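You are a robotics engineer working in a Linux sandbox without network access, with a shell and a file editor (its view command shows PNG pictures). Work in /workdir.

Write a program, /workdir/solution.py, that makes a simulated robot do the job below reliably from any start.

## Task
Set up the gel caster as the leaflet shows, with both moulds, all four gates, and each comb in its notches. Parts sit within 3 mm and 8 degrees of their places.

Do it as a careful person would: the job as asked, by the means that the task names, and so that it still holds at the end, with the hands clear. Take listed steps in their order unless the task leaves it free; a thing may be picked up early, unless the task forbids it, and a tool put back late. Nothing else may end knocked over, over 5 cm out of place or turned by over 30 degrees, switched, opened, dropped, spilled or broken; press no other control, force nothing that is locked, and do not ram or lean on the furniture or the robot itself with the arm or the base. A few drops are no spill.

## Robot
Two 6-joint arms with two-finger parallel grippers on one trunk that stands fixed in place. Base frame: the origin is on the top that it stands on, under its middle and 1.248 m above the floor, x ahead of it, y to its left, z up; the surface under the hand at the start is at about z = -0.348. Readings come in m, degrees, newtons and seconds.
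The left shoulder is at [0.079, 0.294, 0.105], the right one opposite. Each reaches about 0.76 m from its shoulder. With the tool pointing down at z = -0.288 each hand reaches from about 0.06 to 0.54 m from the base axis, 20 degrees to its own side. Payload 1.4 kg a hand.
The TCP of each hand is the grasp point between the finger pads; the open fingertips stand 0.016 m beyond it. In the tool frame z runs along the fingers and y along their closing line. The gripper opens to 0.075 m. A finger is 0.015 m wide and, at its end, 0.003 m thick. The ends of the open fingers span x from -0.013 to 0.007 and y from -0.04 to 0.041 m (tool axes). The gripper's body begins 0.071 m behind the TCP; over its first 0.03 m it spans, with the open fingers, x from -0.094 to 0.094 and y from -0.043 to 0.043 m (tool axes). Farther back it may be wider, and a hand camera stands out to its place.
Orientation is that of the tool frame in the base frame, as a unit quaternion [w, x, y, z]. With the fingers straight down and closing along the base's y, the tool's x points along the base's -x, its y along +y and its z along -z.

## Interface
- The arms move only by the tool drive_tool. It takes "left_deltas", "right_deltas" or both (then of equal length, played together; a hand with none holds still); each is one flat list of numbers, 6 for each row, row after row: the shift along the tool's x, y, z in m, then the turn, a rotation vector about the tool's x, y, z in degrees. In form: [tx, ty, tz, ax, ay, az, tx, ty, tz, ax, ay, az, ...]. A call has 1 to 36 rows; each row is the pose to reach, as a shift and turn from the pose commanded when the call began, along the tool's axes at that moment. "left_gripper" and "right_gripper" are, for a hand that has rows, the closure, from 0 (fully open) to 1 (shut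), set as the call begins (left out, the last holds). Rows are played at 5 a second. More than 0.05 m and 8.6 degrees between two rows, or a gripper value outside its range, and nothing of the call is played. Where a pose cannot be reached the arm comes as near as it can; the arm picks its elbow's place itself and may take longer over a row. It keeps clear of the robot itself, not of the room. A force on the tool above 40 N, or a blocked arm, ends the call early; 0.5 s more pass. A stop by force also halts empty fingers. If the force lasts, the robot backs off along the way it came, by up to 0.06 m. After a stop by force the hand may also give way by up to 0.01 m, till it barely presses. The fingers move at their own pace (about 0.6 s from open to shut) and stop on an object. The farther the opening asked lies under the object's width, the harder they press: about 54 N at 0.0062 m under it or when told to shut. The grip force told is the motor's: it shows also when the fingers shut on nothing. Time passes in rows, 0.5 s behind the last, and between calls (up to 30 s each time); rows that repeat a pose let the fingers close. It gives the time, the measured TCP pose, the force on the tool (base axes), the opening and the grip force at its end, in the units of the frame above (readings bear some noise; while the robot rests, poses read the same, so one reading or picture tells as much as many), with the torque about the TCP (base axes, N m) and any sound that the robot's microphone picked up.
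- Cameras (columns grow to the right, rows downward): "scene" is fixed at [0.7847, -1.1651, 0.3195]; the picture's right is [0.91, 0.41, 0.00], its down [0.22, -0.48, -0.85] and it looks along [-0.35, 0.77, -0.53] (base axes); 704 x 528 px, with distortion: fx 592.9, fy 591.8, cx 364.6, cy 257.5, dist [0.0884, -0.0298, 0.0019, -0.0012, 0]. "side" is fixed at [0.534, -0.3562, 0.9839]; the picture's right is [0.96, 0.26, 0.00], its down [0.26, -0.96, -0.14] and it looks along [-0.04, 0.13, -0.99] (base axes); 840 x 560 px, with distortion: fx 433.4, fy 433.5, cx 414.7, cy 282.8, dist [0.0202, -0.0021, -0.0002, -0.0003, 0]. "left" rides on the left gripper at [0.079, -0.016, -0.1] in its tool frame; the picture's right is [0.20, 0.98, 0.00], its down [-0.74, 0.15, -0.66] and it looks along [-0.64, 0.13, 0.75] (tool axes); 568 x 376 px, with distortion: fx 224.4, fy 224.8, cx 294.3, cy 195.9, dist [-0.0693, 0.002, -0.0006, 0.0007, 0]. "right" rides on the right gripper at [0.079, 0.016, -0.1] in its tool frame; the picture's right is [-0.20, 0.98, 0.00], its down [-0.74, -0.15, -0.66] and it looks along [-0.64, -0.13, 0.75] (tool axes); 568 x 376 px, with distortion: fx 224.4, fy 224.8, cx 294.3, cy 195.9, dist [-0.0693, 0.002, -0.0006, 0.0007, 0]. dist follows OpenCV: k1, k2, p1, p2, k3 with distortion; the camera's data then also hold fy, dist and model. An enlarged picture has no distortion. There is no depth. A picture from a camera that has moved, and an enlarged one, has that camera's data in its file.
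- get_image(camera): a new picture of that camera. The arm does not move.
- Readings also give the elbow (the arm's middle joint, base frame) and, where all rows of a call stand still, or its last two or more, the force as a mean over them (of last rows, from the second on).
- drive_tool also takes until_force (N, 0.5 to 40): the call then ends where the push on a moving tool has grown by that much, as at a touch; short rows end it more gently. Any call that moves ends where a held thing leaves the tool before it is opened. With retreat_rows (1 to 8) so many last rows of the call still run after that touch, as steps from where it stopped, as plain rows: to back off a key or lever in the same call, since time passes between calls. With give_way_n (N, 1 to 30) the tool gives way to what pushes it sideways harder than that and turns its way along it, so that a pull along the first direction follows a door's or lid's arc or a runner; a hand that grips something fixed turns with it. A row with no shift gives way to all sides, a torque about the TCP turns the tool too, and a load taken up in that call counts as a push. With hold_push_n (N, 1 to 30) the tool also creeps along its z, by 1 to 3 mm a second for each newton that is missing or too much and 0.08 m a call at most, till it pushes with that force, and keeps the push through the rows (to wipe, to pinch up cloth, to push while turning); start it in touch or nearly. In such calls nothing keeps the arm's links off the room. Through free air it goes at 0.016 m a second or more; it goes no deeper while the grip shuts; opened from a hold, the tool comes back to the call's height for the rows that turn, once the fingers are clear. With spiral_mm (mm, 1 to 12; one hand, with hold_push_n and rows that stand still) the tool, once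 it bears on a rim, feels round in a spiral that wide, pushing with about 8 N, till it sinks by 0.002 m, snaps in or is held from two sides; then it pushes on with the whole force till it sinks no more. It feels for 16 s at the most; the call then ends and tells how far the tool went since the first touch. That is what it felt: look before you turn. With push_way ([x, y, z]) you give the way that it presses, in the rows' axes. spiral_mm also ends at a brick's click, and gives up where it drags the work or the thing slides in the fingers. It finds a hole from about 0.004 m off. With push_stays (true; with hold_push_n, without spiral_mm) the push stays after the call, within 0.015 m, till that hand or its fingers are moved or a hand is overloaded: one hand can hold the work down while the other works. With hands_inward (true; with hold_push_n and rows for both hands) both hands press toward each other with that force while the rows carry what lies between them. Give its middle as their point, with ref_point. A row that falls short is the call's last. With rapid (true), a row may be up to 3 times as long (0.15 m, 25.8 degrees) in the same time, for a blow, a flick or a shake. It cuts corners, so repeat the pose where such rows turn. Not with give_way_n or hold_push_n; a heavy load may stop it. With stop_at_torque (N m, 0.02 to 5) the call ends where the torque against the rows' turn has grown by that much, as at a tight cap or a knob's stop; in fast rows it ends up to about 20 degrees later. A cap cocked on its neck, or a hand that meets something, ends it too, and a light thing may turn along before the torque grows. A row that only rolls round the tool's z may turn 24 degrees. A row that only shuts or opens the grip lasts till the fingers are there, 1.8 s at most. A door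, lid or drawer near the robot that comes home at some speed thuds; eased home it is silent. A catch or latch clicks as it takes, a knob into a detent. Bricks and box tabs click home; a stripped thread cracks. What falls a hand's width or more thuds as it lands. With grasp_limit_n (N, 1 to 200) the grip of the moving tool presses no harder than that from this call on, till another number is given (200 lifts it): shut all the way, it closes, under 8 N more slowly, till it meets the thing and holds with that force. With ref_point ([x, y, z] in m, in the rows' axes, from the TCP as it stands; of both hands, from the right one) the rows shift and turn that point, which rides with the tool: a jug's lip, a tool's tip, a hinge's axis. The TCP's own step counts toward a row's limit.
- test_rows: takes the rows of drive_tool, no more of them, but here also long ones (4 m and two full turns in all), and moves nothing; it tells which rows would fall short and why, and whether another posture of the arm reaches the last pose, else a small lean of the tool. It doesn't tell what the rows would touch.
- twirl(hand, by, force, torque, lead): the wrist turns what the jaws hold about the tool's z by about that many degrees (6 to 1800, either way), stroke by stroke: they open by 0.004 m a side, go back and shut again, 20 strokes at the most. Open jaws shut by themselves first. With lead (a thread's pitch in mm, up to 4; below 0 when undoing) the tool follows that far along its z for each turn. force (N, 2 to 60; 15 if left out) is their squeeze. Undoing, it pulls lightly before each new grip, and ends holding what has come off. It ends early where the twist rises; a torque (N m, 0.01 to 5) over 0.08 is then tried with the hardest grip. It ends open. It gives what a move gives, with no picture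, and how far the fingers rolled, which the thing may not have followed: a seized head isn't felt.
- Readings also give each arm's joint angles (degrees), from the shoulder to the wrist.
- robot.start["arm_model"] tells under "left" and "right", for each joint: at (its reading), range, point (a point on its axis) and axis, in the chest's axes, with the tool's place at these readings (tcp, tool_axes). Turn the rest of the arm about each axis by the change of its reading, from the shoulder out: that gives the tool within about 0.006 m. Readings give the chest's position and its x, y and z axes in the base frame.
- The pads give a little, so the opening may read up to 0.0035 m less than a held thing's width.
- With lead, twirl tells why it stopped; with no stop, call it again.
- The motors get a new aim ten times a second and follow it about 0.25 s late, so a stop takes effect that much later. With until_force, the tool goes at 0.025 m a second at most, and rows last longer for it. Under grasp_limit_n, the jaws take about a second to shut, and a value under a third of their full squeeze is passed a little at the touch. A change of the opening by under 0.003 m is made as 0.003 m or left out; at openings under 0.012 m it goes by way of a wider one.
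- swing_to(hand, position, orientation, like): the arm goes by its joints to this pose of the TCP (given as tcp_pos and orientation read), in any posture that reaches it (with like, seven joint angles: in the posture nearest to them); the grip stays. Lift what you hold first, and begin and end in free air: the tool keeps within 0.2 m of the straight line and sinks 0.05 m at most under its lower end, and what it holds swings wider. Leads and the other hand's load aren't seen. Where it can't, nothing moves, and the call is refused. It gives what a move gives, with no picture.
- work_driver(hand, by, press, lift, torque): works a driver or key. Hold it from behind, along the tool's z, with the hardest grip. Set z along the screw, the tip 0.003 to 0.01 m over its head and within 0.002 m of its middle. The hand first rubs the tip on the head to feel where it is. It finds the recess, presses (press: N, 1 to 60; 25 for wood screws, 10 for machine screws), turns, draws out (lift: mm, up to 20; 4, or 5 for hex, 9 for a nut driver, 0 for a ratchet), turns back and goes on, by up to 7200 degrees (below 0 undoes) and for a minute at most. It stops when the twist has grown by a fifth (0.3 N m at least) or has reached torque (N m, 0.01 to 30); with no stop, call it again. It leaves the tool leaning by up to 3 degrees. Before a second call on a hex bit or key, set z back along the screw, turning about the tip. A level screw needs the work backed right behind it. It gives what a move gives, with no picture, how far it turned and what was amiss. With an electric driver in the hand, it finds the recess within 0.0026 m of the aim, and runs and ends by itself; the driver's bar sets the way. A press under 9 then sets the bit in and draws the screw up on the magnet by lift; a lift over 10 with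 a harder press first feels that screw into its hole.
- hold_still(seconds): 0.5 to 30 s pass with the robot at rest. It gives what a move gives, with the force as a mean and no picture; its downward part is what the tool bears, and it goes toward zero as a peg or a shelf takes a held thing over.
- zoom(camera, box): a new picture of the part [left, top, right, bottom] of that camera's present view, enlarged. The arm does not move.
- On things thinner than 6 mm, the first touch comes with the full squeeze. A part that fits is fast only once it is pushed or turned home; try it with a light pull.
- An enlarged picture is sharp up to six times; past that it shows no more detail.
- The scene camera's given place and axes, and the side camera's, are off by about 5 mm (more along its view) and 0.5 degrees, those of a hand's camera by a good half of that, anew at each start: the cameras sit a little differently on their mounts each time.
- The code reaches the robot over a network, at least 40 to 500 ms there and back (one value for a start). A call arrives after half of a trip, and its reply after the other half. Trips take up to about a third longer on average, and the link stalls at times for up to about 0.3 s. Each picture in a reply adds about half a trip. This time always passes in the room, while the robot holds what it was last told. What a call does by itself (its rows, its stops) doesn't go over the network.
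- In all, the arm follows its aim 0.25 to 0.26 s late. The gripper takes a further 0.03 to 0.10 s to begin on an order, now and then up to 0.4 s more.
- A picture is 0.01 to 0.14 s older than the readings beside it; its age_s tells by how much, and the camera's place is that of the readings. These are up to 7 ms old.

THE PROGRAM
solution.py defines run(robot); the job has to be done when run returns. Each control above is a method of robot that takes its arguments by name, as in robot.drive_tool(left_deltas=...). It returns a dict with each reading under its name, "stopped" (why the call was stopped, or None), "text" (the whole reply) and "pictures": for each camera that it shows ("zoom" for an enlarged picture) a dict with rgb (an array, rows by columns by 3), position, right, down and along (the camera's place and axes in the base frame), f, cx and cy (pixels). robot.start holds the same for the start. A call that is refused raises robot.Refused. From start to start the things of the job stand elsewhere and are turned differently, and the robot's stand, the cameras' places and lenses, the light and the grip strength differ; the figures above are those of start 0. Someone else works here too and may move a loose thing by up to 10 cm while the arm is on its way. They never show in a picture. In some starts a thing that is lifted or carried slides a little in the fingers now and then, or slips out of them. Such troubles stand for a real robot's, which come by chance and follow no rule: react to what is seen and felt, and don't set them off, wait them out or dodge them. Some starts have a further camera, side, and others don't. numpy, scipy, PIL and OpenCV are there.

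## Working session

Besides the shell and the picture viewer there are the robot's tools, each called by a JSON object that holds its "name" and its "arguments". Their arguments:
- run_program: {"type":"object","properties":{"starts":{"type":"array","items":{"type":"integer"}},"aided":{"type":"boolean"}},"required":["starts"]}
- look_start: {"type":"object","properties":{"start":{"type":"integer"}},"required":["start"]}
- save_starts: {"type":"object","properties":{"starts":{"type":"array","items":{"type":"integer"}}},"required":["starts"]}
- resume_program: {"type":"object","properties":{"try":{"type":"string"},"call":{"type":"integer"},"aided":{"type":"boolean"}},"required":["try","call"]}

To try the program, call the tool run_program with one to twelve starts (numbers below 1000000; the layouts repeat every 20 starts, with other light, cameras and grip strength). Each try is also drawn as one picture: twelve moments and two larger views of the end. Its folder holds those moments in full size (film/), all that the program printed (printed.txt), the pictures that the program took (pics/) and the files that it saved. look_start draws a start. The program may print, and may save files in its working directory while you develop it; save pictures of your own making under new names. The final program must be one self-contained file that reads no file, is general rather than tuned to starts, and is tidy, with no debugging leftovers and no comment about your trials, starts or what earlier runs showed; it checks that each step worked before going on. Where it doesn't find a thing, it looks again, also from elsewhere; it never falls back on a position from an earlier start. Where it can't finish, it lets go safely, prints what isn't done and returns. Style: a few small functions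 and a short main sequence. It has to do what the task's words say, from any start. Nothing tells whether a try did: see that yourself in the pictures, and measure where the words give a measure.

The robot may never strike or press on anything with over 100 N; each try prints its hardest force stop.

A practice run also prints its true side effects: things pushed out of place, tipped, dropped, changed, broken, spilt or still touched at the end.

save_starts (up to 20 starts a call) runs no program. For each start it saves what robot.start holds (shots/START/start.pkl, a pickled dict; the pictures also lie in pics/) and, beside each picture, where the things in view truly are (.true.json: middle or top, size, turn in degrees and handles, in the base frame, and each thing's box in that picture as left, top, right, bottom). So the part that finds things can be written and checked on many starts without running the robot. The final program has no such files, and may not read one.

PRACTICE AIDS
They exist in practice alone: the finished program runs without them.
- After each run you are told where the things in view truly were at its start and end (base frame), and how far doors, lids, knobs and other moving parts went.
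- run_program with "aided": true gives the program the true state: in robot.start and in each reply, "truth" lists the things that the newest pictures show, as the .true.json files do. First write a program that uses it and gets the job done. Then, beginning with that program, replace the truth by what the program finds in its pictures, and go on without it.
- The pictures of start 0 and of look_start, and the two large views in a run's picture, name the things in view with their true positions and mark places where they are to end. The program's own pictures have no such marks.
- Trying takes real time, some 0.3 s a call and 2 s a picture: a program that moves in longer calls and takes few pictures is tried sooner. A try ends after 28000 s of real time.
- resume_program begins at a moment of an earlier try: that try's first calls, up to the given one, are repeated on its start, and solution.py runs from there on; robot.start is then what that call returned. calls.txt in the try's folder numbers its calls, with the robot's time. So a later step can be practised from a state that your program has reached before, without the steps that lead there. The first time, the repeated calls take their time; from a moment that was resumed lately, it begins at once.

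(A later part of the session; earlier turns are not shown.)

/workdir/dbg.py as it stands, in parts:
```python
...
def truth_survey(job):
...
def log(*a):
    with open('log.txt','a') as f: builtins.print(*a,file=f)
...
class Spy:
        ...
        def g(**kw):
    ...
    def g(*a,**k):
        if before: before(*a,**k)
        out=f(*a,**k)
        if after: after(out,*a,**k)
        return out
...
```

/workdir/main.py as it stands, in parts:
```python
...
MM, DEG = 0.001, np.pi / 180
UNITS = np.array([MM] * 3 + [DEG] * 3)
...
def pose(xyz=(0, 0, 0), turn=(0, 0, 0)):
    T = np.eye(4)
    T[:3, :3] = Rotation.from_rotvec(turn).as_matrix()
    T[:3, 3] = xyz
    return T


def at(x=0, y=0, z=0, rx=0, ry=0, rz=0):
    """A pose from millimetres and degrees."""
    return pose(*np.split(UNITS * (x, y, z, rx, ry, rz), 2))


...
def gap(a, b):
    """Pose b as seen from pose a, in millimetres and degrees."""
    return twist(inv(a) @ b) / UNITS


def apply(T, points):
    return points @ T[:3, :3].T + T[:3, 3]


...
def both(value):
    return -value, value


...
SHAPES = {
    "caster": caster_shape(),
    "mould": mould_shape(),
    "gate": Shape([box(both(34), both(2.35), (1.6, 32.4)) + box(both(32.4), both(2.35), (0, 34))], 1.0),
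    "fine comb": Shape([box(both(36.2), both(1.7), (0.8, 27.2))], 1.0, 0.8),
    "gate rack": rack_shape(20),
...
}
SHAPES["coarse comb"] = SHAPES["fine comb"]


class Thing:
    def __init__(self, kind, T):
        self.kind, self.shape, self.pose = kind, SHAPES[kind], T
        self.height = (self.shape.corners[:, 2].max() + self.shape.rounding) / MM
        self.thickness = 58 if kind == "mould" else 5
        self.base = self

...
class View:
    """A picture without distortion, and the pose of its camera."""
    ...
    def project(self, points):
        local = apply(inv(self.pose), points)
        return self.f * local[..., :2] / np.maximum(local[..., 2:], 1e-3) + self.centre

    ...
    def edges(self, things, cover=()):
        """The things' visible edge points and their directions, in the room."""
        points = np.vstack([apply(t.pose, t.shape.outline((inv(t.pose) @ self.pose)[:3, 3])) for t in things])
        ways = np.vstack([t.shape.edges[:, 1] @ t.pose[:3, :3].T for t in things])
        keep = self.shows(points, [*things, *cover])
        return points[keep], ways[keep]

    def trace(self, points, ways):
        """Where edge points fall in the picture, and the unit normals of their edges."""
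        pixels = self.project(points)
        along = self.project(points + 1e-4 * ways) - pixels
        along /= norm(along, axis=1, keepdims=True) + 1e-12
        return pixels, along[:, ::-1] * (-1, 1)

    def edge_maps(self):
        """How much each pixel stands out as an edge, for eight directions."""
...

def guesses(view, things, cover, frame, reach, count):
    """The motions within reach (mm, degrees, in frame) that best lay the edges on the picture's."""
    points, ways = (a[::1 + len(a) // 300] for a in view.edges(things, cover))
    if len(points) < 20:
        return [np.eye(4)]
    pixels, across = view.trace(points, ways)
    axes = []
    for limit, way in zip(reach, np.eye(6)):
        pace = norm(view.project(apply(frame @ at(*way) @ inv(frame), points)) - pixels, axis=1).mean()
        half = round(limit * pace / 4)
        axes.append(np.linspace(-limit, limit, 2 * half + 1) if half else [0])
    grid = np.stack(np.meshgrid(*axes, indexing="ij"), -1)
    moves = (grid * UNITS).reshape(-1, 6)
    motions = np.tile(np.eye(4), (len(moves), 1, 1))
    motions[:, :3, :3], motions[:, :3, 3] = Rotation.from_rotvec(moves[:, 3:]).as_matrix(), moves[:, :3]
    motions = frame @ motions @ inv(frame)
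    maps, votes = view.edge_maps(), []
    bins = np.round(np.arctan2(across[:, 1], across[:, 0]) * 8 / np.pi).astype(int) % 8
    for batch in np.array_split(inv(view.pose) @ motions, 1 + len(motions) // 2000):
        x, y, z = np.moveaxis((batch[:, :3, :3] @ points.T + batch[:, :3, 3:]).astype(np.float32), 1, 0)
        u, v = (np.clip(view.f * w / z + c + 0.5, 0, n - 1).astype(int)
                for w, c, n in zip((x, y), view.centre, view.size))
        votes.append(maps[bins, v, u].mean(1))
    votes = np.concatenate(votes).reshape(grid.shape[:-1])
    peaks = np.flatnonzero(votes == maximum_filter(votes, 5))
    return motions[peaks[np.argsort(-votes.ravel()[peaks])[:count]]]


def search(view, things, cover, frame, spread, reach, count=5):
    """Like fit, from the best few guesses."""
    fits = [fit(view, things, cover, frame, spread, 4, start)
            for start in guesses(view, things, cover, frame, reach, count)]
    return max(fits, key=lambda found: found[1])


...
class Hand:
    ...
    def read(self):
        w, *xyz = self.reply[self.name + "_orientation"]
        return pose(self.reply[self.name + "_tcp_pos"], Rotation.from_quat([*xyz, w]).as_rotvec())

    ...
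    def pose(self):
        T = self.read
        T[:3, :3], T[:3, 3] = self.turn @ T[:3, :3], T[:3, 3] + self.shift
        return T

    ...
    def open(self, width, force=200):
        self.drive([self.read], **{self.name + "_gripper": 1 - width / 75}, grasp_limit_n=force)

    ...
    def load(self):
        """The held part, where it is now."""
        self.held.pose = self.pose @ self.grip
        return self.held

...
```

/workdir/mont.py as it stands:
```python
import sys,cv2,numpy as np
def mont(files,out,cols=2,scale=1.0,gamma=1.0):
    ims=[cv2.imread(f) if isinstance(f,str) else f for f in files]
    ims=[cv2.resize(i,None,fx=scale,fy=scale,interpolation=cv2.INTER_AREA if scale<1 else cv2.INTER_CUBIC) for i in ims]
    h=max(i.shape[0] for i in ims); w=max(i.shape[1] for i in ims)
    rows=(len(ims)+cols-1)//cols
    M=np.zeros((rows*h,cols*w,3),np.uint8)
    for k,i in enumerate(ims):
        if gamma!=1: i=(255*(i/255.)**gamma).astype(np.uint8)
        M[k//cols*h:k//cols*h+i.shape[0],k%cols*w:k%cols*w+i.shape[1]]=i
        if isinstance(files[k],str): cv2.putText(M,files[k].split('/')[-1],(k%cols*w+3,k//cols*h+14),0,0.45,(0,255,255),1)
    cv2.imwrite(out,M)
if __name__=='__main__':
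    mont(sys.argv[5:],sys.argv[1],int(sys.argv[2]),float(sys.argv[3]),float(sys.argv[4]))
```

View /workdir/start0/pics/000_scene.png

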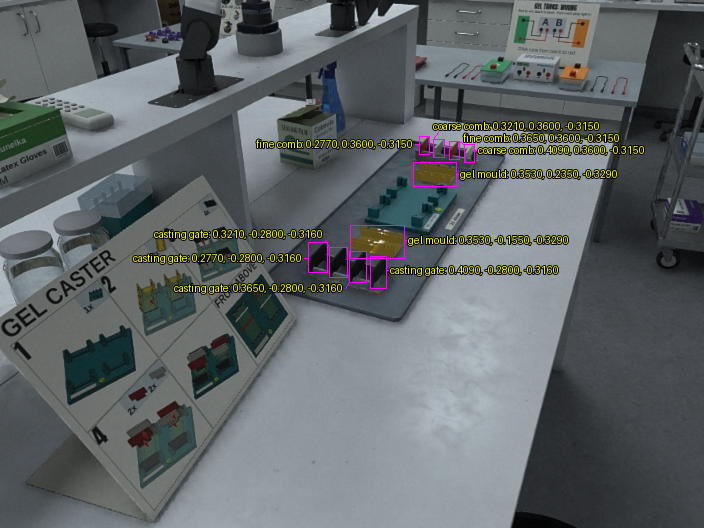

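```bash
cd /workdir && python3 mont.py v/a.png 4 0.62 0.8 $(for s in 1 2 3 4 5 6 7 8 9 10 11 12; do echo shots/$s/pics/000_scene.png; done) && python3 mont.py v/b.png 4 0.75 0.8 $(for s in 0 4 6 8 9 11; do echo shots/$s/pics/000_left.png shots/$s/pics/000_right.png; done)
```

```text
(no output)
```

View /workdir/v/a.png

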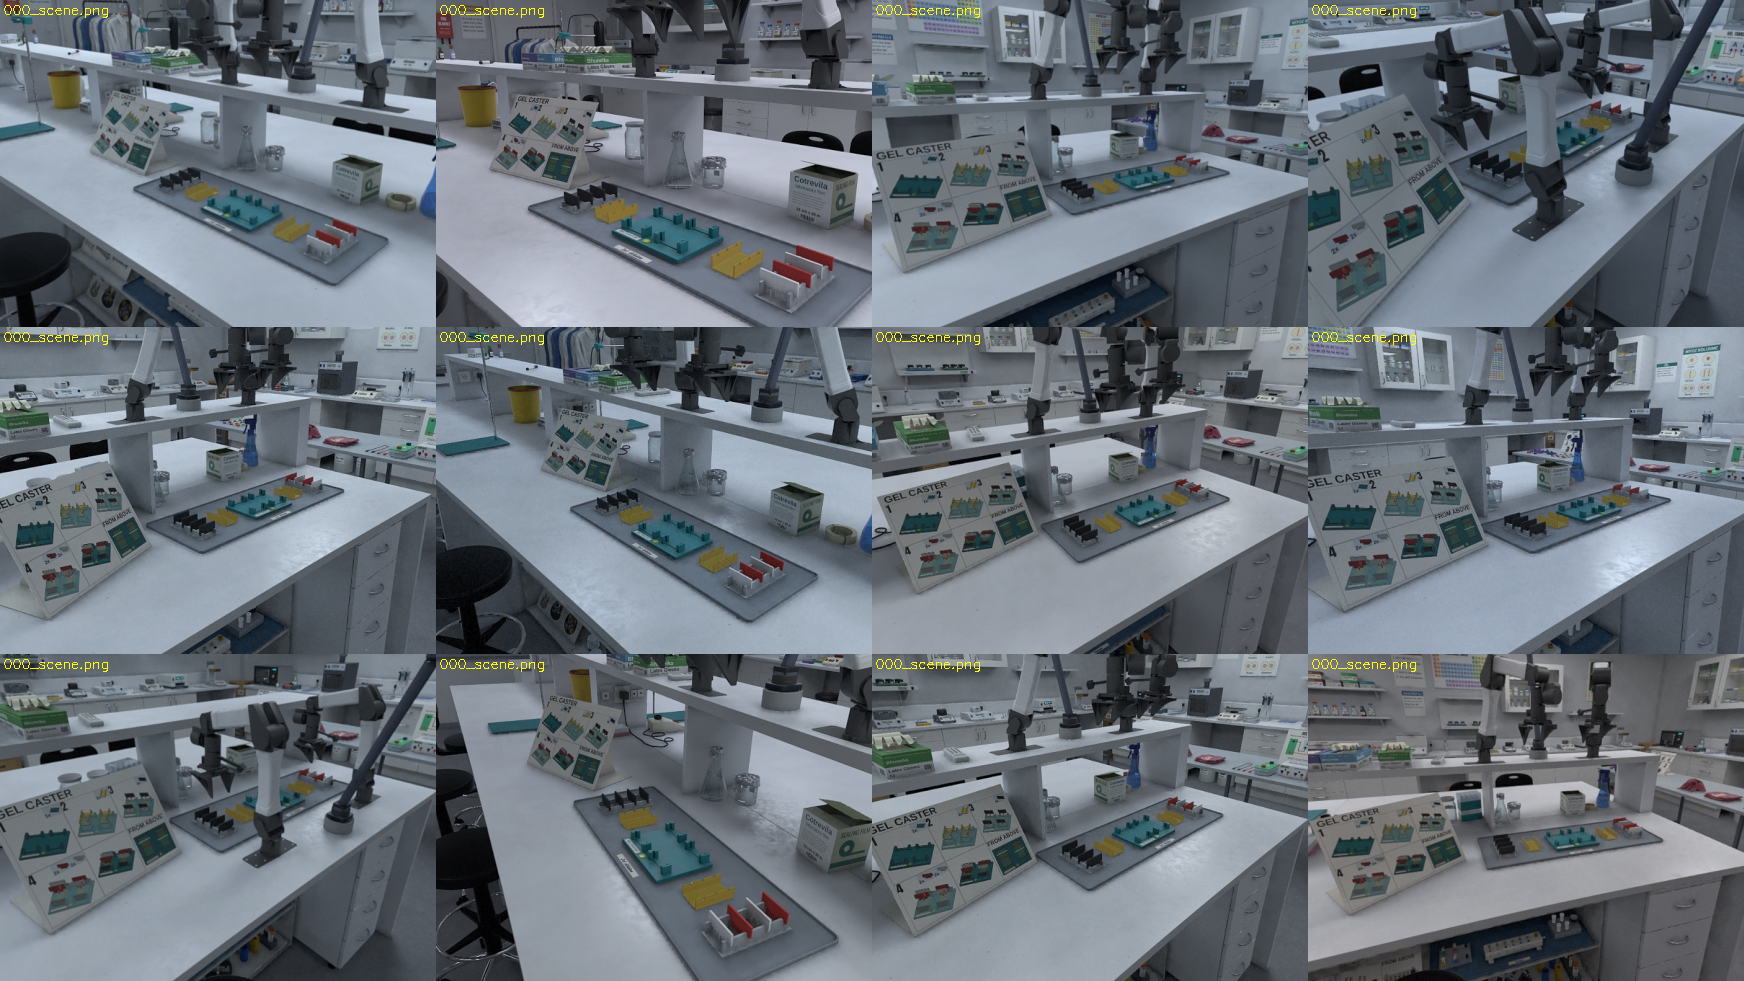

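View /workdir/v/b.png

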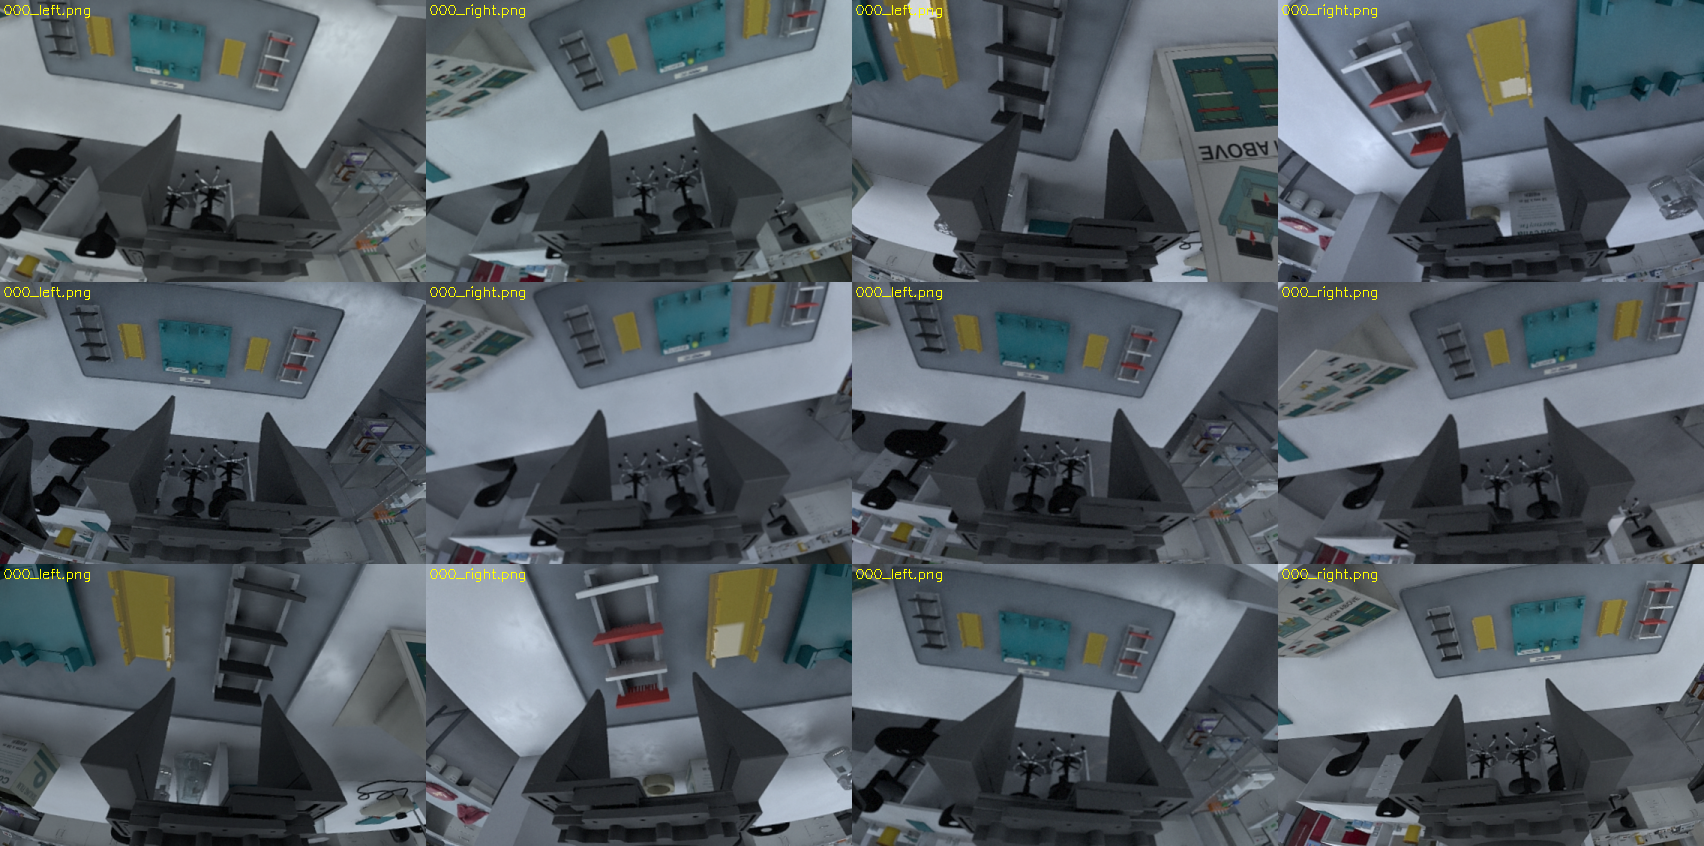

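```bash
cd /workdir && cat > t14.py <<'EOF'
import pickle, numpy as np, cv2, json, glob
import dbg
from main import *
class R: pass
def world(s):
    th={}
    for f in glob.glob(f'/workdir/shots/{s}/pics/*.true.json'):
        for t in json.load(open(f))['things']: th[(t['name'],tuple(t['centre']))]=t
    job=R(); job.robot=R(); job.robot.start={'truth':list(th.values())}
    dbg.truth_survey(job); return job
if __name__=='__main__':
    rows={}
    for s in range(20):
        st=pickle.load(open(f'shots/{s}/start.pkl','rb'))
        for cam,p in st['pictures'].items():
            v=View(p); rgb=cv2.GaussianBlur(v.rgb.astype(np.float32),(0,0),1)+2
            L=np.log(rgb); ok=(v.rgb.min(2)>30)&(v.rgb.max(2)<250)
            c=L-L.mean(2,keepdims=True); cast=np.median(c[ok],0)
            c-=cast
            a=(c[...,0]-c[...,1]); b=((c[...,0]+c[...,1])/2-c[...,2]); lum=np.exp(L.mean(2)); lum/=np.median(lum)
            tj=json.load(open(f'shots/{s}/pics/000_{cam}.true.json'))
            if s==0 and cam=='scene': print(tj['things'][0], cast)
            out=[]
            for name,m in (('teal',a<-0.3),('amber',(b>0.5)&(a<0.5)),('red',a>0.5)):
                out.append(m)
            img=np.zeros_like(v.rgb); img[:]=v.rgb//2
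            img[(lum<0.45)]=(0,0,255); img[(lum>1.5)]=(200,200,200)
            img[out[0]]=(0,255,255); img[out[1]]=(255,255,0); img[out[2]]=(255,0,0)
            cv2.imwrite(f'v/seg_{s}_{cam}.png',img[:,:,::-1])
EOF
python3 t14.py && python3 mont.py v/a.png 4 0.55 1 $(for s in 0 4 9 12; do for c in scene side left right; do echo v/seg_${s}_$c.png; done; done)
```

```text
{'name': 'gel mould', 'centre': [0.353, -0.155, -0.329], 'size': [0.058, 0.1, 0.03], 'yaw': 90.0, 'tilt': 0, 'foot_top_z': [-0.344, -0.314], 'box': [350, 225, 404, 258]} [-0.1 0.0 0.0]
```

View /workdir/v/a.png

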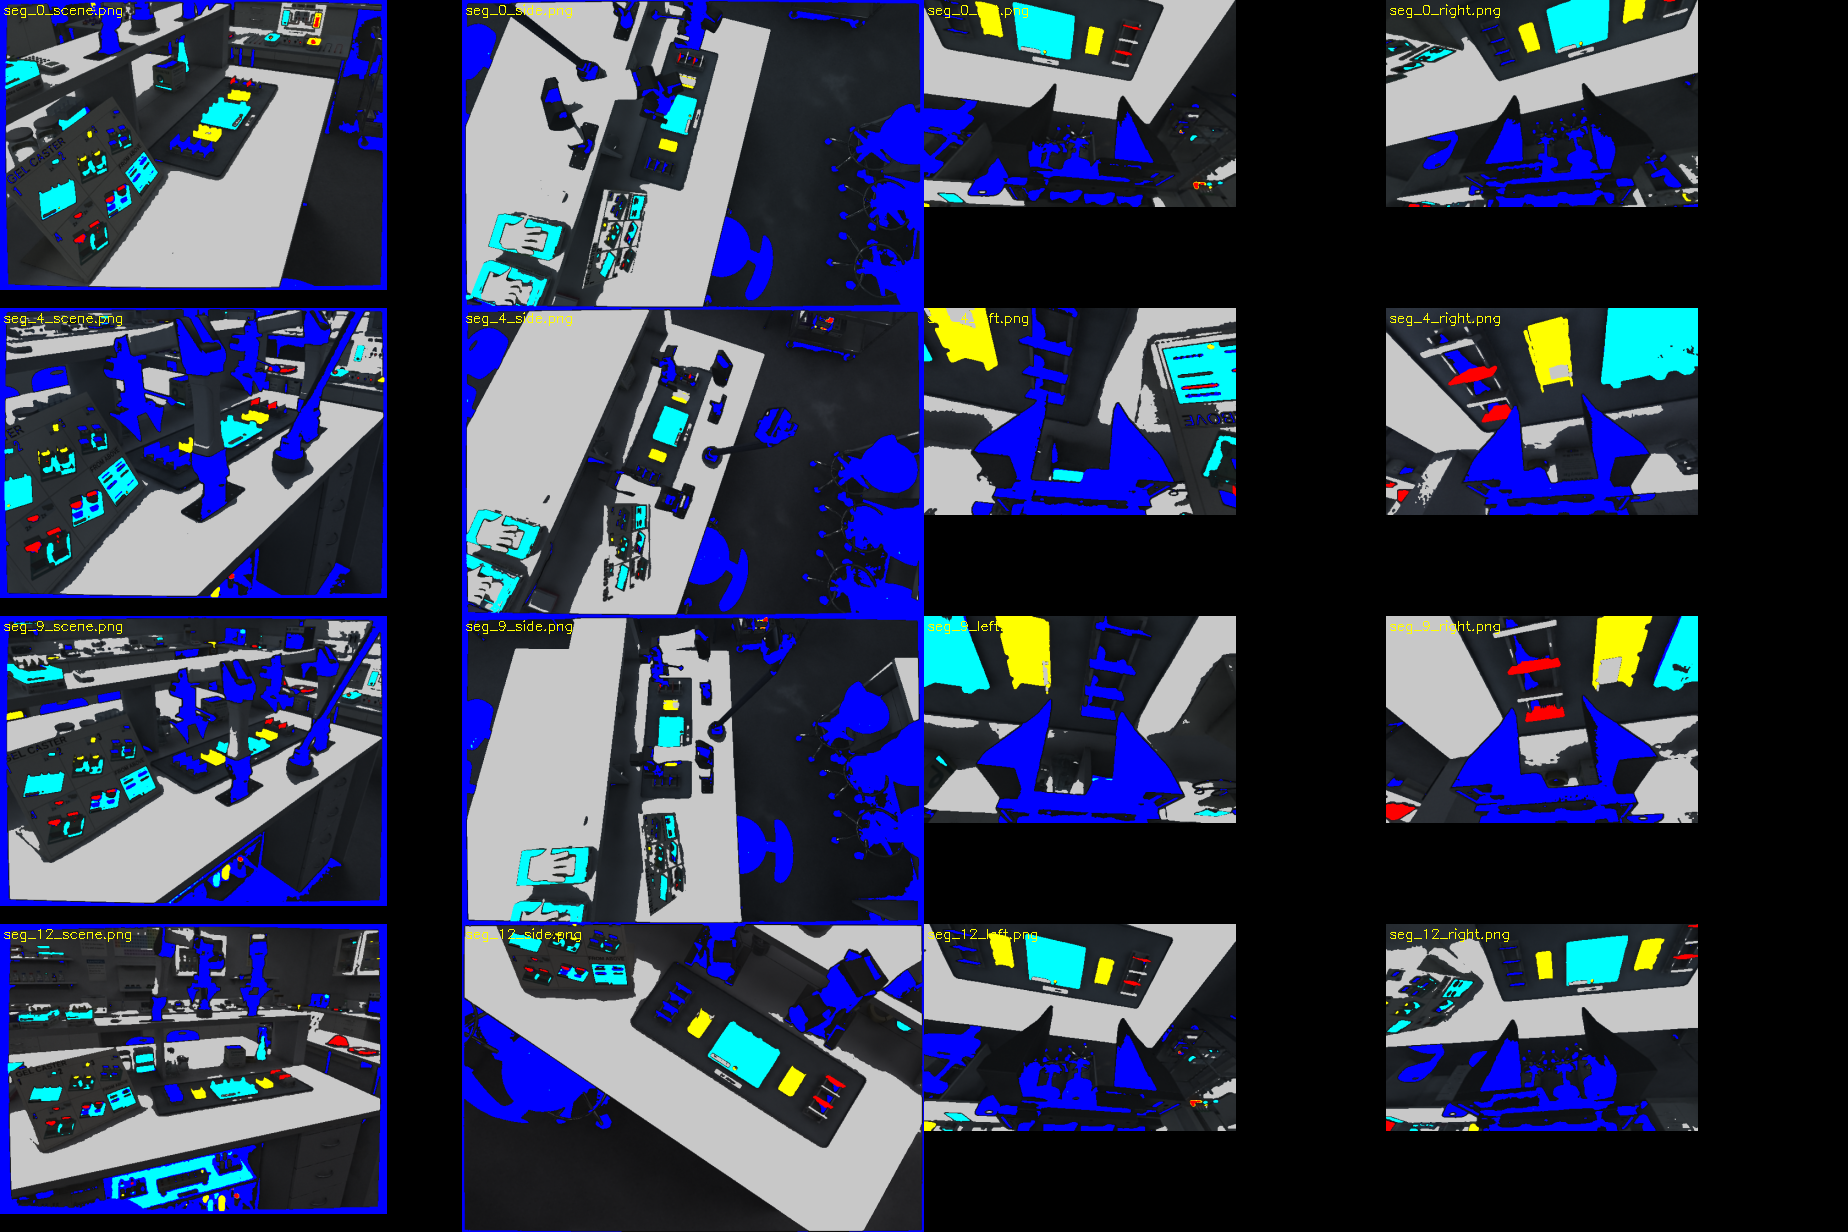

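```bash
cd /workdir && cp main.py main_v2.py && cat > t15.py <<'EOF'
import pickle, numpy as np, cv2, json, glob, sys, time
import dbg
from main import *
from t14 import world
TINTS={"caster":(-1.8,1.8,0),"mould":(1,0,-1),"gate":(-0.5,-0.5,-0.5),"comb":(2.5,0,0)}
def sweep(view, points, frame, axes, vote, count):
    grid = np.stack(np.meshgrid(*axes, indexing="ij"), -1)
    moves, local, votes = (grid * UNITS).reshape(-1, 6), apply(inv(frame), points).T.astype(np.float32), []
    eye = inv(view.pose) @ frame
    for batch in np.array_split(moves, 1 + len(moves) * len(points) // 300000):
        turns = (eye[:3, :3] @ Rotation.from_rotvec(batch[:, 3:]).as_matrix()).astype(np.float32)
        x, y, z = np.moveaxis(turns @ local + apply(eye, batch[:, :3]).astype(np.float32)[..., None], 1, 0)
        scale = np.float32(view.f) / np.maximum(z, 1e-3)
        votes.append(vote(*(np.clip(w * scale + np.float32(c + 0.5), 0, n - 1).astype(np.int32)
                            for w, c, n in zip((x, y), view.centre, view.size))))
    votes = np.concatenate(votes).reshape(grid.shape[:-1])
    peaks = np.flatnonzero(votes == maximum_filter(votes, 5))
    peaks = peaks[np.argsort(-votes.ravel()[peaks])[:count]]
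    return [(frame @ pose(*np.split(moves[n], 2)) @ inv(frame),votes.ravel()[n]) for n in peaks]

def probes(thing, inset, outset):
    low, high = thing.shape.corners.min(0), thing.shape.corners.max(0)
    if thing.kind=='caster': high[2]=0.014
    middle, half = (low + high) / 2, (high - low) / 2
    plate=half[1]<0.005
    ring = np.array([(1,0),(-1,0),(.7,1),(-.7,1),(.7,-1),(-.7,-1)] if plate else [(x*a,y*b) for a in both(1) for b in both(1) for x,y in ((1,.25),(1,.75),(.25,1),(.75,1))])
    side=(abs(ring)==1)*np.sign(ring)
    out=[]
    for off,zs in ((-np.minimum(inset*MM,half[:2]),(0,0.6)),(outset*MM,(-1,1))):
        for z in zs:
            out.append(np.c_[ring*half[:2]+side*off,np.full(len(ring),z*half[2])]+middle)
    return apply(thing.pose,np.stack(out,1))

def spot(view, things, frame, reach, step, count=4):
    tint=np.log(view.rgb.astype(np.float32)+8)@np.float32(TINTS[things[0].kind.split()[-1]])
    tint=cv2.GaussianBlur(tint,(0,0),max(0.6,0.002*view.f/norm(frame[:3,3]-view.pose[:3,3])))
    P=np.vstack([probes(t,step*0.6,step*0.9) for t in things])
    def vote(u,v):
        a,b,c,d=np.moveaxis(tint[v,u].reshape(len(u),-1,4),2,0)
        return np.clip(np.minimum(a,b)-np.minimum(c,d),-1,1).mean(1)
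    axes=[np.arange(-(r//s),r//s+1)*s for r,s in zip(reach,(step,step,step,1,1,10))]
    return sweep(view,P.reshape(-1,3),frame,axes,vote,count)

if __name__=='__main__':
  kinds=sys.argv[1].split(',')
  for s in map(int,sys.argv[2:]):
    st=pickle.load(open(f'shots/{s}/start.pkl','rb')); job=world(s)
    for kind in kinds:
      line=f'{s} {kind[:6]}'
      for cam in ('side','scene','left','right'):
        v=View(st['pictures'][cam]); t0=time.time()
        trues=[t for t in job.things if t.kind==kind]; base=trues[0]
        things=[t for t in job.things if t.base is base and 'rack' not in t.kind]
        z=base.pose[2,3]*1e3
        frame=at(370,0,-200 if kind=='caster' else z); M=frame@inv(base.pose)
        things=[Thing(t.kind,M@t.pose) for t in things]
        res=spot(v,things,frame,(220,400,300,0,0,90) if kind=='caster' else (250,550,0,0,0,90),16 if kind=='caster' else 8)
        line+=f' | {cam[:2]}'
        for mo,sc in res[:3]:
            T=mo@frame; gs=[gap(t.pose,T) for t in trues]; g=min(gs,key=lambda g:norm(g[:3])); yaw=(g[5]+90)%180-90
            d=norm(g[:3]); 
            line+=f' {sc:.2f}'+(f'[{d:.0f},{yaw:.0f}]' if d<(150 if kind=='caster' else 60) else 'x')
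      print(line,'%.1fs'%(time.time()-t0))
EOF
python3 t15.py "caster,mould,gate rack,comb rack" 0 3 4 9 12
```

```text
0 caster | si 0.62[99,0] 0.60[100,0] 0.59[49,0] | sc 0.81x 0.80x 0.76x | le 1.00[47,0] 0.97[59,0] 0.64x | ri 0.81[43,0] 0.80[51,0] 0.62x 1.0s
0 mould | si 0.87[5,0] 0.87[5,0] 0.49[3,0] | sc 0.88[11,0] 0.88[11,0] 0.84[22,0] | le 0.95[33,0] 0.95[33,0] 0.81[25,0] | ri 0.78x 0.76[31,0] 0.76[31,0] 0.2s
0 gate r | si 0.72[45,0] 0.72[45,0] 0.70[43,0] | sc 1.00[3,0] 1.00[3,0] 0.80[48,0] | le 0.72[35,0] 0.72[35,0] 0.50[34,-30] | ri 0.80[25,0] 0.80[25,0] 0.67[38,0] 0.2s
0 comb r | si 0.89[5,0] 0.89[5,0] 0.63x | sc 0.80x 0.80x 0.79x | le 0.79[28,0] 0.79[28,0] 0.71x | ri 0.59x 0.55x 0.53x 0.2s
3 caster | si 0.84[89,0] 0.81[8,0] 0.81[85,0] | sc 0.83[44,0] 0.83[81,0] 0.76x | le 0.96[46,0] 0.93[51,0] 0.70x | ri 0.91[52,0] 0.89[43,0] 0.70[139,0] 1.0s
3 mould | si 0.64[9,0] 0.64[9,0] 0.63[5,0] | sc 0.85[9,-40] 0.81[8,-60] 0.79[8,0] | le 0.93[46,0] 0.93[46,0] 0.76[35,0] | ri 0.95[27,0] 0.95[27,0] 0.82[11,0] 0.2s
3 gate r | si 0.87[3,0] 0.87[3,0] 0.70[37,0] | sc 0.92[21,10] 0.91[22,0] 0.78x | le 0.71x 0.71x 0.66[40,0] | ri 0.67[46,0] 0.67[46,0] 0.59[48,0] 0.2s
3 comb r | si 0.64[43,0] 0.64[43,0] 0.60x | sc 0.85x 0.85x 0.81x | le 0.78[40,0] 0.78[40,0] 0.69[16,0] | ri 0.61x 0.60x 0.59x 0.2s
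4 caster | si 0.77[65,0] 0.76[95,0] 0.73[45,0] | sc 0.63x 0.62x 0.61[91,40] | le 0.38x 0.38x 0.38x | ri 0.54[114,-90] 0.50[61,0] 0.50[52,0] 1.0s
4 mould | si 0.75[7,0] 0.75[7,0] 0.55[5,0] | sc 0.78[15,40] 0.78[5,-60] 0.76[9,-20] | le 0.67[17,-10] 0.65[21,0] 0.56[7,80] | ri 0.67[8,0] 0.67[8,0] 0.58x 0.2s
4 gate r | si 0.77[7,0] 0.77[7,0] 0.67[48,0] | sc 0.89[10,10] 0.88[10,0] 0.87[41,10] | le 0.79[39,0] 0.79[39,0] 0.76[9,0] | ri 0.73x 0.73x 0.68x 0.2s
4 comb r | si 0.58x 0.57x 0.56x | sc 0.90x 0.90x 0.83[9,0] | le 0.60x 0.60x 0.59x | ri 0.72x 0.67[51,0] 0.67[51,0] 0.2s
9 caster | si 0.78[125,0] 0.78x 0.77x | sc 0.52[133,0] 0.48[22,-60] 0.48[123,0] | le 0.53x 0.52x 0.49x | ri 0.50x 0.47x 0.45x 0.9s
9 mould | si 0.67[7,0] 0.67[7,0] 0.52[23,-80] | sc 0.86[15,-40] 0.80[5,0] 0.80[5,0] | le 0.66[16,0] 0.66[16,0] 0.56[49,20] | ri 0.63[23,0] 0.63[23,0] 0.62[55,-10] 0.2s
9 gate r | si 0.77[2,0] 0.77[2,0] 0.58x | sc 0.95[2,0] 0.95[2,0] 0.84x | le 0.93[9,0] 0.93[9,0] 0.77[39,0] | ri 0.55x 0.54x 0.52x 0.2s
9 comb r | si 0.69[50,0] 0.69[50,0] 0.66x | sc 0.79x 0.76[41,10] 0.74[53,10] | le 0.71x 0.71x 0.67x | ri 0.71x 0.68x 0.65x 0.2s
12 caster | si 0.83[18,0] 0.81[25,0] 0.66[117,0] | sc 0.76[149,0] 0.76[29,0] 0.76[71,10] | le 0.99[56,0] 0.98[24,0] 0.97[63,0] | ri 0.91[19,-10] 0.81[38,0] 0.61x 1.0s
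12 mould | si 0.85[3,0] 0.85[3,0] 0.73[5,0] | sc 0.72[48,50] 0.72[25,0] 0.72[25,0] | le 0.94[23,0] 0.94[23,0] 0.80[11,0] | ri 0.88[35,-10] 0.87[43,0] 0.79[13,-10] 0.2s
12 gate r | si 0.83[3,0] 0.83[3,0] 0.75[45,0] | sc 0.82x 0.77x 0.74x | le 0.76[26,0] 0.76[26,0] 0.72[53,0] | ri 0.84[21,-10] 0.73[15,0] 0.54[38,-10] 0.2s
12 comb r | si 0.93[5,0] 0.93[5,0] 0.57x | sc 0.85x 0.83x 0.82x | le 0.71[53,0] 0.71[53,0] 0.67x | ri 0.70x 0.70x 0.68x 0.2s
```

```bash
cd /workdir && python3 - <<'EOF'
import re
s=open('main.py').read()

# ---- sweep / guesses / spot
a=s.index('def guesses('); b=s.index('def search(')
s=s[:a]+'''def sweep(view, points, frame, axes, vote, count):
    """The motions on a grid (mm, degrees, in frame) whose points get the best vote, with that vote."""
    grid = np.stack(np.meshgrid(*axes, indexing="ij"), -1)
    moves, local = (grid * UNITS).reshape(-1, 6), np.float32(apply(inv(frame), points).T)
    eye, votes = inv(view.pose) @ frame, []
    for batch in np.array_split(moves, 1 + len(moves) * len(points) // 300000):
        turns = np.float32(eye[:3, :3] @ Rotation.from_rotvec(batch[:, 3:]).as_matrix())
        x, y, z = np.moveaxis(turns @ local + np.float32(apply(eye, batch[:, :3]))[..., None], 1, 0)
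        scale = np.float32(view.f) / np.maximum(z, 1e-3)
        votes.append(vote(*(np.clip(w * scale + np.float32(c + 0.5), 0, n - 1).astype(np.int32)
                            for w, c, n in zip((x, y), view.centre, view.size))))
    votes = np.concatenate(votes)
    peaks = np.flatnonzero(votes == maximum_filter(votes.reshape(grid.shape[:-1]), 5).ravel())
    return [(frame @ pose(*np.split(moves[n], 2)) @ inv(frame), votes[n])
            for n in peaks[np.argsort(-votes[peaks])[:count]]]


def guesses(view, things, cover, frame, reach, count):
    """The motions within reach (mm, degrees, in frame) that best lay the edges on the picture's."""
    points, ways = (a[::1 + len(a) // 300] for a in view.edges(things, cover))
    if len(points) < 20:
        return [np.eye(4)]
    pixels, across = view.trace(points, ways)
    axes = []
    for limit, way in zip(reach, np.eye(6)):
        pace = norm(view.project(apply(frame @ at(*way) @ inv(frame), points)) - pixels, axis=1).mean()
        half = round(limit * pace / 4)
        axes.append(np.linspace(-limit, limit, 2 * half + 1) if half else [0])
    maps, bins = view.edge_maps(), np.round(np.arctan2(*across.T[::-1]) * 8 / np.pi).astype(int) % 8
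    return [motion for motion, _ in sweep(view, points, frame, axes, lambda u, v: maps[bins, v, u].mean(1), count)]


def probes(thing, margin):
    """Round a thing's outline: points inside it, low and high, and outside it, low and high."""
    low, high = thing.shape.corners.min(0), thing.shape.corners.max(0)
    if thing.kind == "caster":
        high[2] = 14 * MM
    middle, half = (low + high) / 2, (high - low) / 2
    ring = [(1, 0), (0.7, 1), (0.7, -1)] if half[1] < 5 * MM else [
        (x, y * side) for side in both(1) for x, y in ((1, 0.25), (1, 0.75), (0.25, 1), (0.75, 1))]
    ring = np.vstack([ring, -np.array(ring)])
    inward = np.minimum(0.6 * margin, half[:2])
    layers = [np.c_[ring * half[:2] + np.trunc(ring) * out, np.full(len(ring), z * half[2])]
              for out, z in ((-inward, 0), (-inward, 0.6), (0.9 * margin, -1), (0.9 * margin, 1))]
    return apply(thing.pose, middle + np.stack(layers, 1))


def spot(view, things, frame, reach, count=3):
    """The motions within reach (mm, in frame, at any turn) that put the things on patches of their colour."""
    things, step = [t for t in things if t.kind in TINTS], 16 if reach[2] else 8
    blur = max(0.6, 2 * MM * view.f / norm(frame[:3, 3] - view.pose[:3, 3]))
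    tints = cv2.GaussianBlur(np.log(view.rgb + np.float32(8)), (0, 0), blur) @ np.float32([TINTS[t.kind] for t in things]).T
    points = [probes(t, step * MM) for t in things]
    layer = np.repeat(np.arange(len(things)), [4 * len(p) for p in points])

    def contrast(u, v):
        a, b, c, d = np.moveaxis(tints[v, u, layer].reshape(len(u), -1, 4), 2, 0)
        return np.clip(np.minimum(a, b) - np.minimum(c, d), -1, 1).mean(1)

    axes = [np.arange(-limit, limit + 1, step) for limit in reach] + [[0], [0], np.arange(0, 360, 10)]
    return sweep(view, np.vstack(points).reshape(-1, 3), frame, axes, contrast, count)


'''+s[b:]
s=s.replace('''SHAPES["coarse comb"] = SHAPES["fine comb"]
''','''SHAPES["coarse comb"] = SHAPES["fine comb"]
TINTS = {  # weights of log red, green and blue that make a thing stand out from the tray
    "caster": (-1.8, 1.8, 0),
    "mould": (1, 0, -1),
    "gate": (-0.5, -0.5, -0.5),
    "fine comb": (1.3, -1.3, 0),
    "coarse comb": (0.7, 0.7, 0.7),
}
''')
open('main.py','w').write(s)
EOF
cat > t16.py <<'EOF'
import pickle, numpy as np, cv2, json, glob, sys, time
import dbg
from main import *
from t14 import world
kinds=sys.argv[1].split(','); cams=sys.argv[2].split(',')
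for s in map(int,sys.argv[3:]):
    st=pickle.load(open(f'shots/{s}/start.pkl','rb')); job=world(s); line=f'{s}'
    for kind in kinds:
        trues=[t for t in job.things if t.kind==kind]; base=trues[0]; allc=[]
        for cam in cams:
            v=View(st['pictures'][cam]); t0=time.time()
            things=[t for t in job.things if t.base is base]
            z=base.pose[2,3]*1e3
            frame=at(370,0,-200 if kind=='caster' else z); M=frame@inv(base.pose)
            things=[Thing(t.kind,M@t.pose) for t in things]
            for mo,sc in spot(v,things,frame,(220,400,300) if kind=='caster' else (250,550,0),4):
                T=mo@frame; gs=[gap(t.pose,T) for t in trues]; k=int(np.argmin([norm(g[:3]) for g in gs])); g=gs[k]; yaw=(g[5]+90)%180-90
                ray=v.pose[:3,3]-T[:3,3]; steep=ray[2]/norm(ray)
                d=norm(g[:3]); ok=d<(150 if kind=='caster' else 70) and abs(yaw)<25
                allc.append((sc*steep,cam[:2]+(('+' if k==0 else '*') if ok else 'x')))
        allc.sort(reverse=True)
        line+=f' | {kind[:4]} '+' '.join(f'{c}{q*100:.0f}' for q,c in allc[:6:1])
    print(line)
EOF
python3 t16.py "caster,mould,gate rack,comb rack" left,right,scene 0 1 2 3 4 6 8 9 11 12 19
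```

```text
0 | cast le+91 le+90 ri+78 ri+76 lex67 lex66 | moul le*78 le*78 le+77 le+77 ri+72 ri+72 | gate ri+76 ri+76 sc+55 sc+55 le+54 le+54 | comb lex61 le+60 le+47 le+40 rix38 rix38
1 | cast le+89 le+88 ri+83 ri+83 lex69 lex69 | moul ri*79 ri*79 le+76 le+76 ri+76 ri+76 | gate ri+78 ri+78 ri+54 ri+54 le+50 le+50 | comb le+63 le+48 le+42 sc+41 sc+41 ri+37
2 | cast ri+87 ri+85 lex74 le+72 lex72 le+72 | moul le*76 le*76 ri+71 ri+71 ri*70 ri*70 | gate ri+86 ri+86 ri+57 ri+57 lex45 lex45 | comb le+66 le+63 ri+54 le+51 ri+44 ri+43
3 | cast le+89 le+87 ri+82 ri+80 lex70 lex67 | moul le+78 le+78 ri+76 ri+76 le*74 le*74 | gate ri+69 ri+69 ri+52 ri+52 le+52 le+52 | comb le+77 le+44 rix40 lex40 lex39 ri+34
4 | cast rix46 rix43 rix42 ri+42 scx24 scx23 | moul le+58 le+58 ri*58 ri*58 rix56 rix56 | gate le+67 le+67 le+64 le+64 rix61 rix61 | comb ri+58 ri+54 rix45 ri+39 lex36 lex35
6 | cast le+94 le+93 ri+80 ri+79 rix64 lex63 | moul ri+78 ri+78 le*74 le*74 le+70 le+70 | gate ri+78 ri+78 le+73 le+73 ri+63 ri+63 | comb le+51 lex49 le+44 sc+42 sc+40 lex34
8 | cast le+93 ri+92 le+92 ri+90 lex67 lex67 | moul ri+86 ri+86 le+75 le+75 le*75 le*75 | gate ri+72 ri+72 le+71 le+71 ri+65 ri+65 | comb le+76 lex50 le+43 lex42 ri+36 ri+35
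9 | cast rix47 rix46 rix43 rix42 lex36 lex35 | moul le+64 le+64 ri*60 ri*60 ri*59 ri*59 | gate le+69 le+69 le+66 le+66 rix50 rix50 | comb ri+57 ri+54 ri+48 ri+48 sc+29 sc+27
11 | cast le+93 le+91 ri+89 ri+88 lex71 lex69 | moul le+79 le+79 ri*75 ri*75 ri+74 ri+74 | gate ri+78 ri+78 ri+61 ri+61 le+57 le+57 | comb ri+53 le+51 le+48 le+43 ri+42 ri+41
12 | cast le+95 le+94 ri+86 ri+84 lex68 lex67 | moul le+86 le+86 ri+78 ri+78 le*76 le*76 | gate ri+70 ri+70 ri+60 ri+60 le+60 le+60 | comb le+62 le+59 le+56 ri+44 le+40 rix40
19 | cast rix43 rix43 rix43 rix42 lex37 le+36 | moul ri*58 ri*58 le+55 le+55 le+54 le+54 | gate le+90 le+90 le+75 le+75 rix53 rix53 | comb ri+70 ri+52 ri+49 rix38 sc+32 sc+30
```

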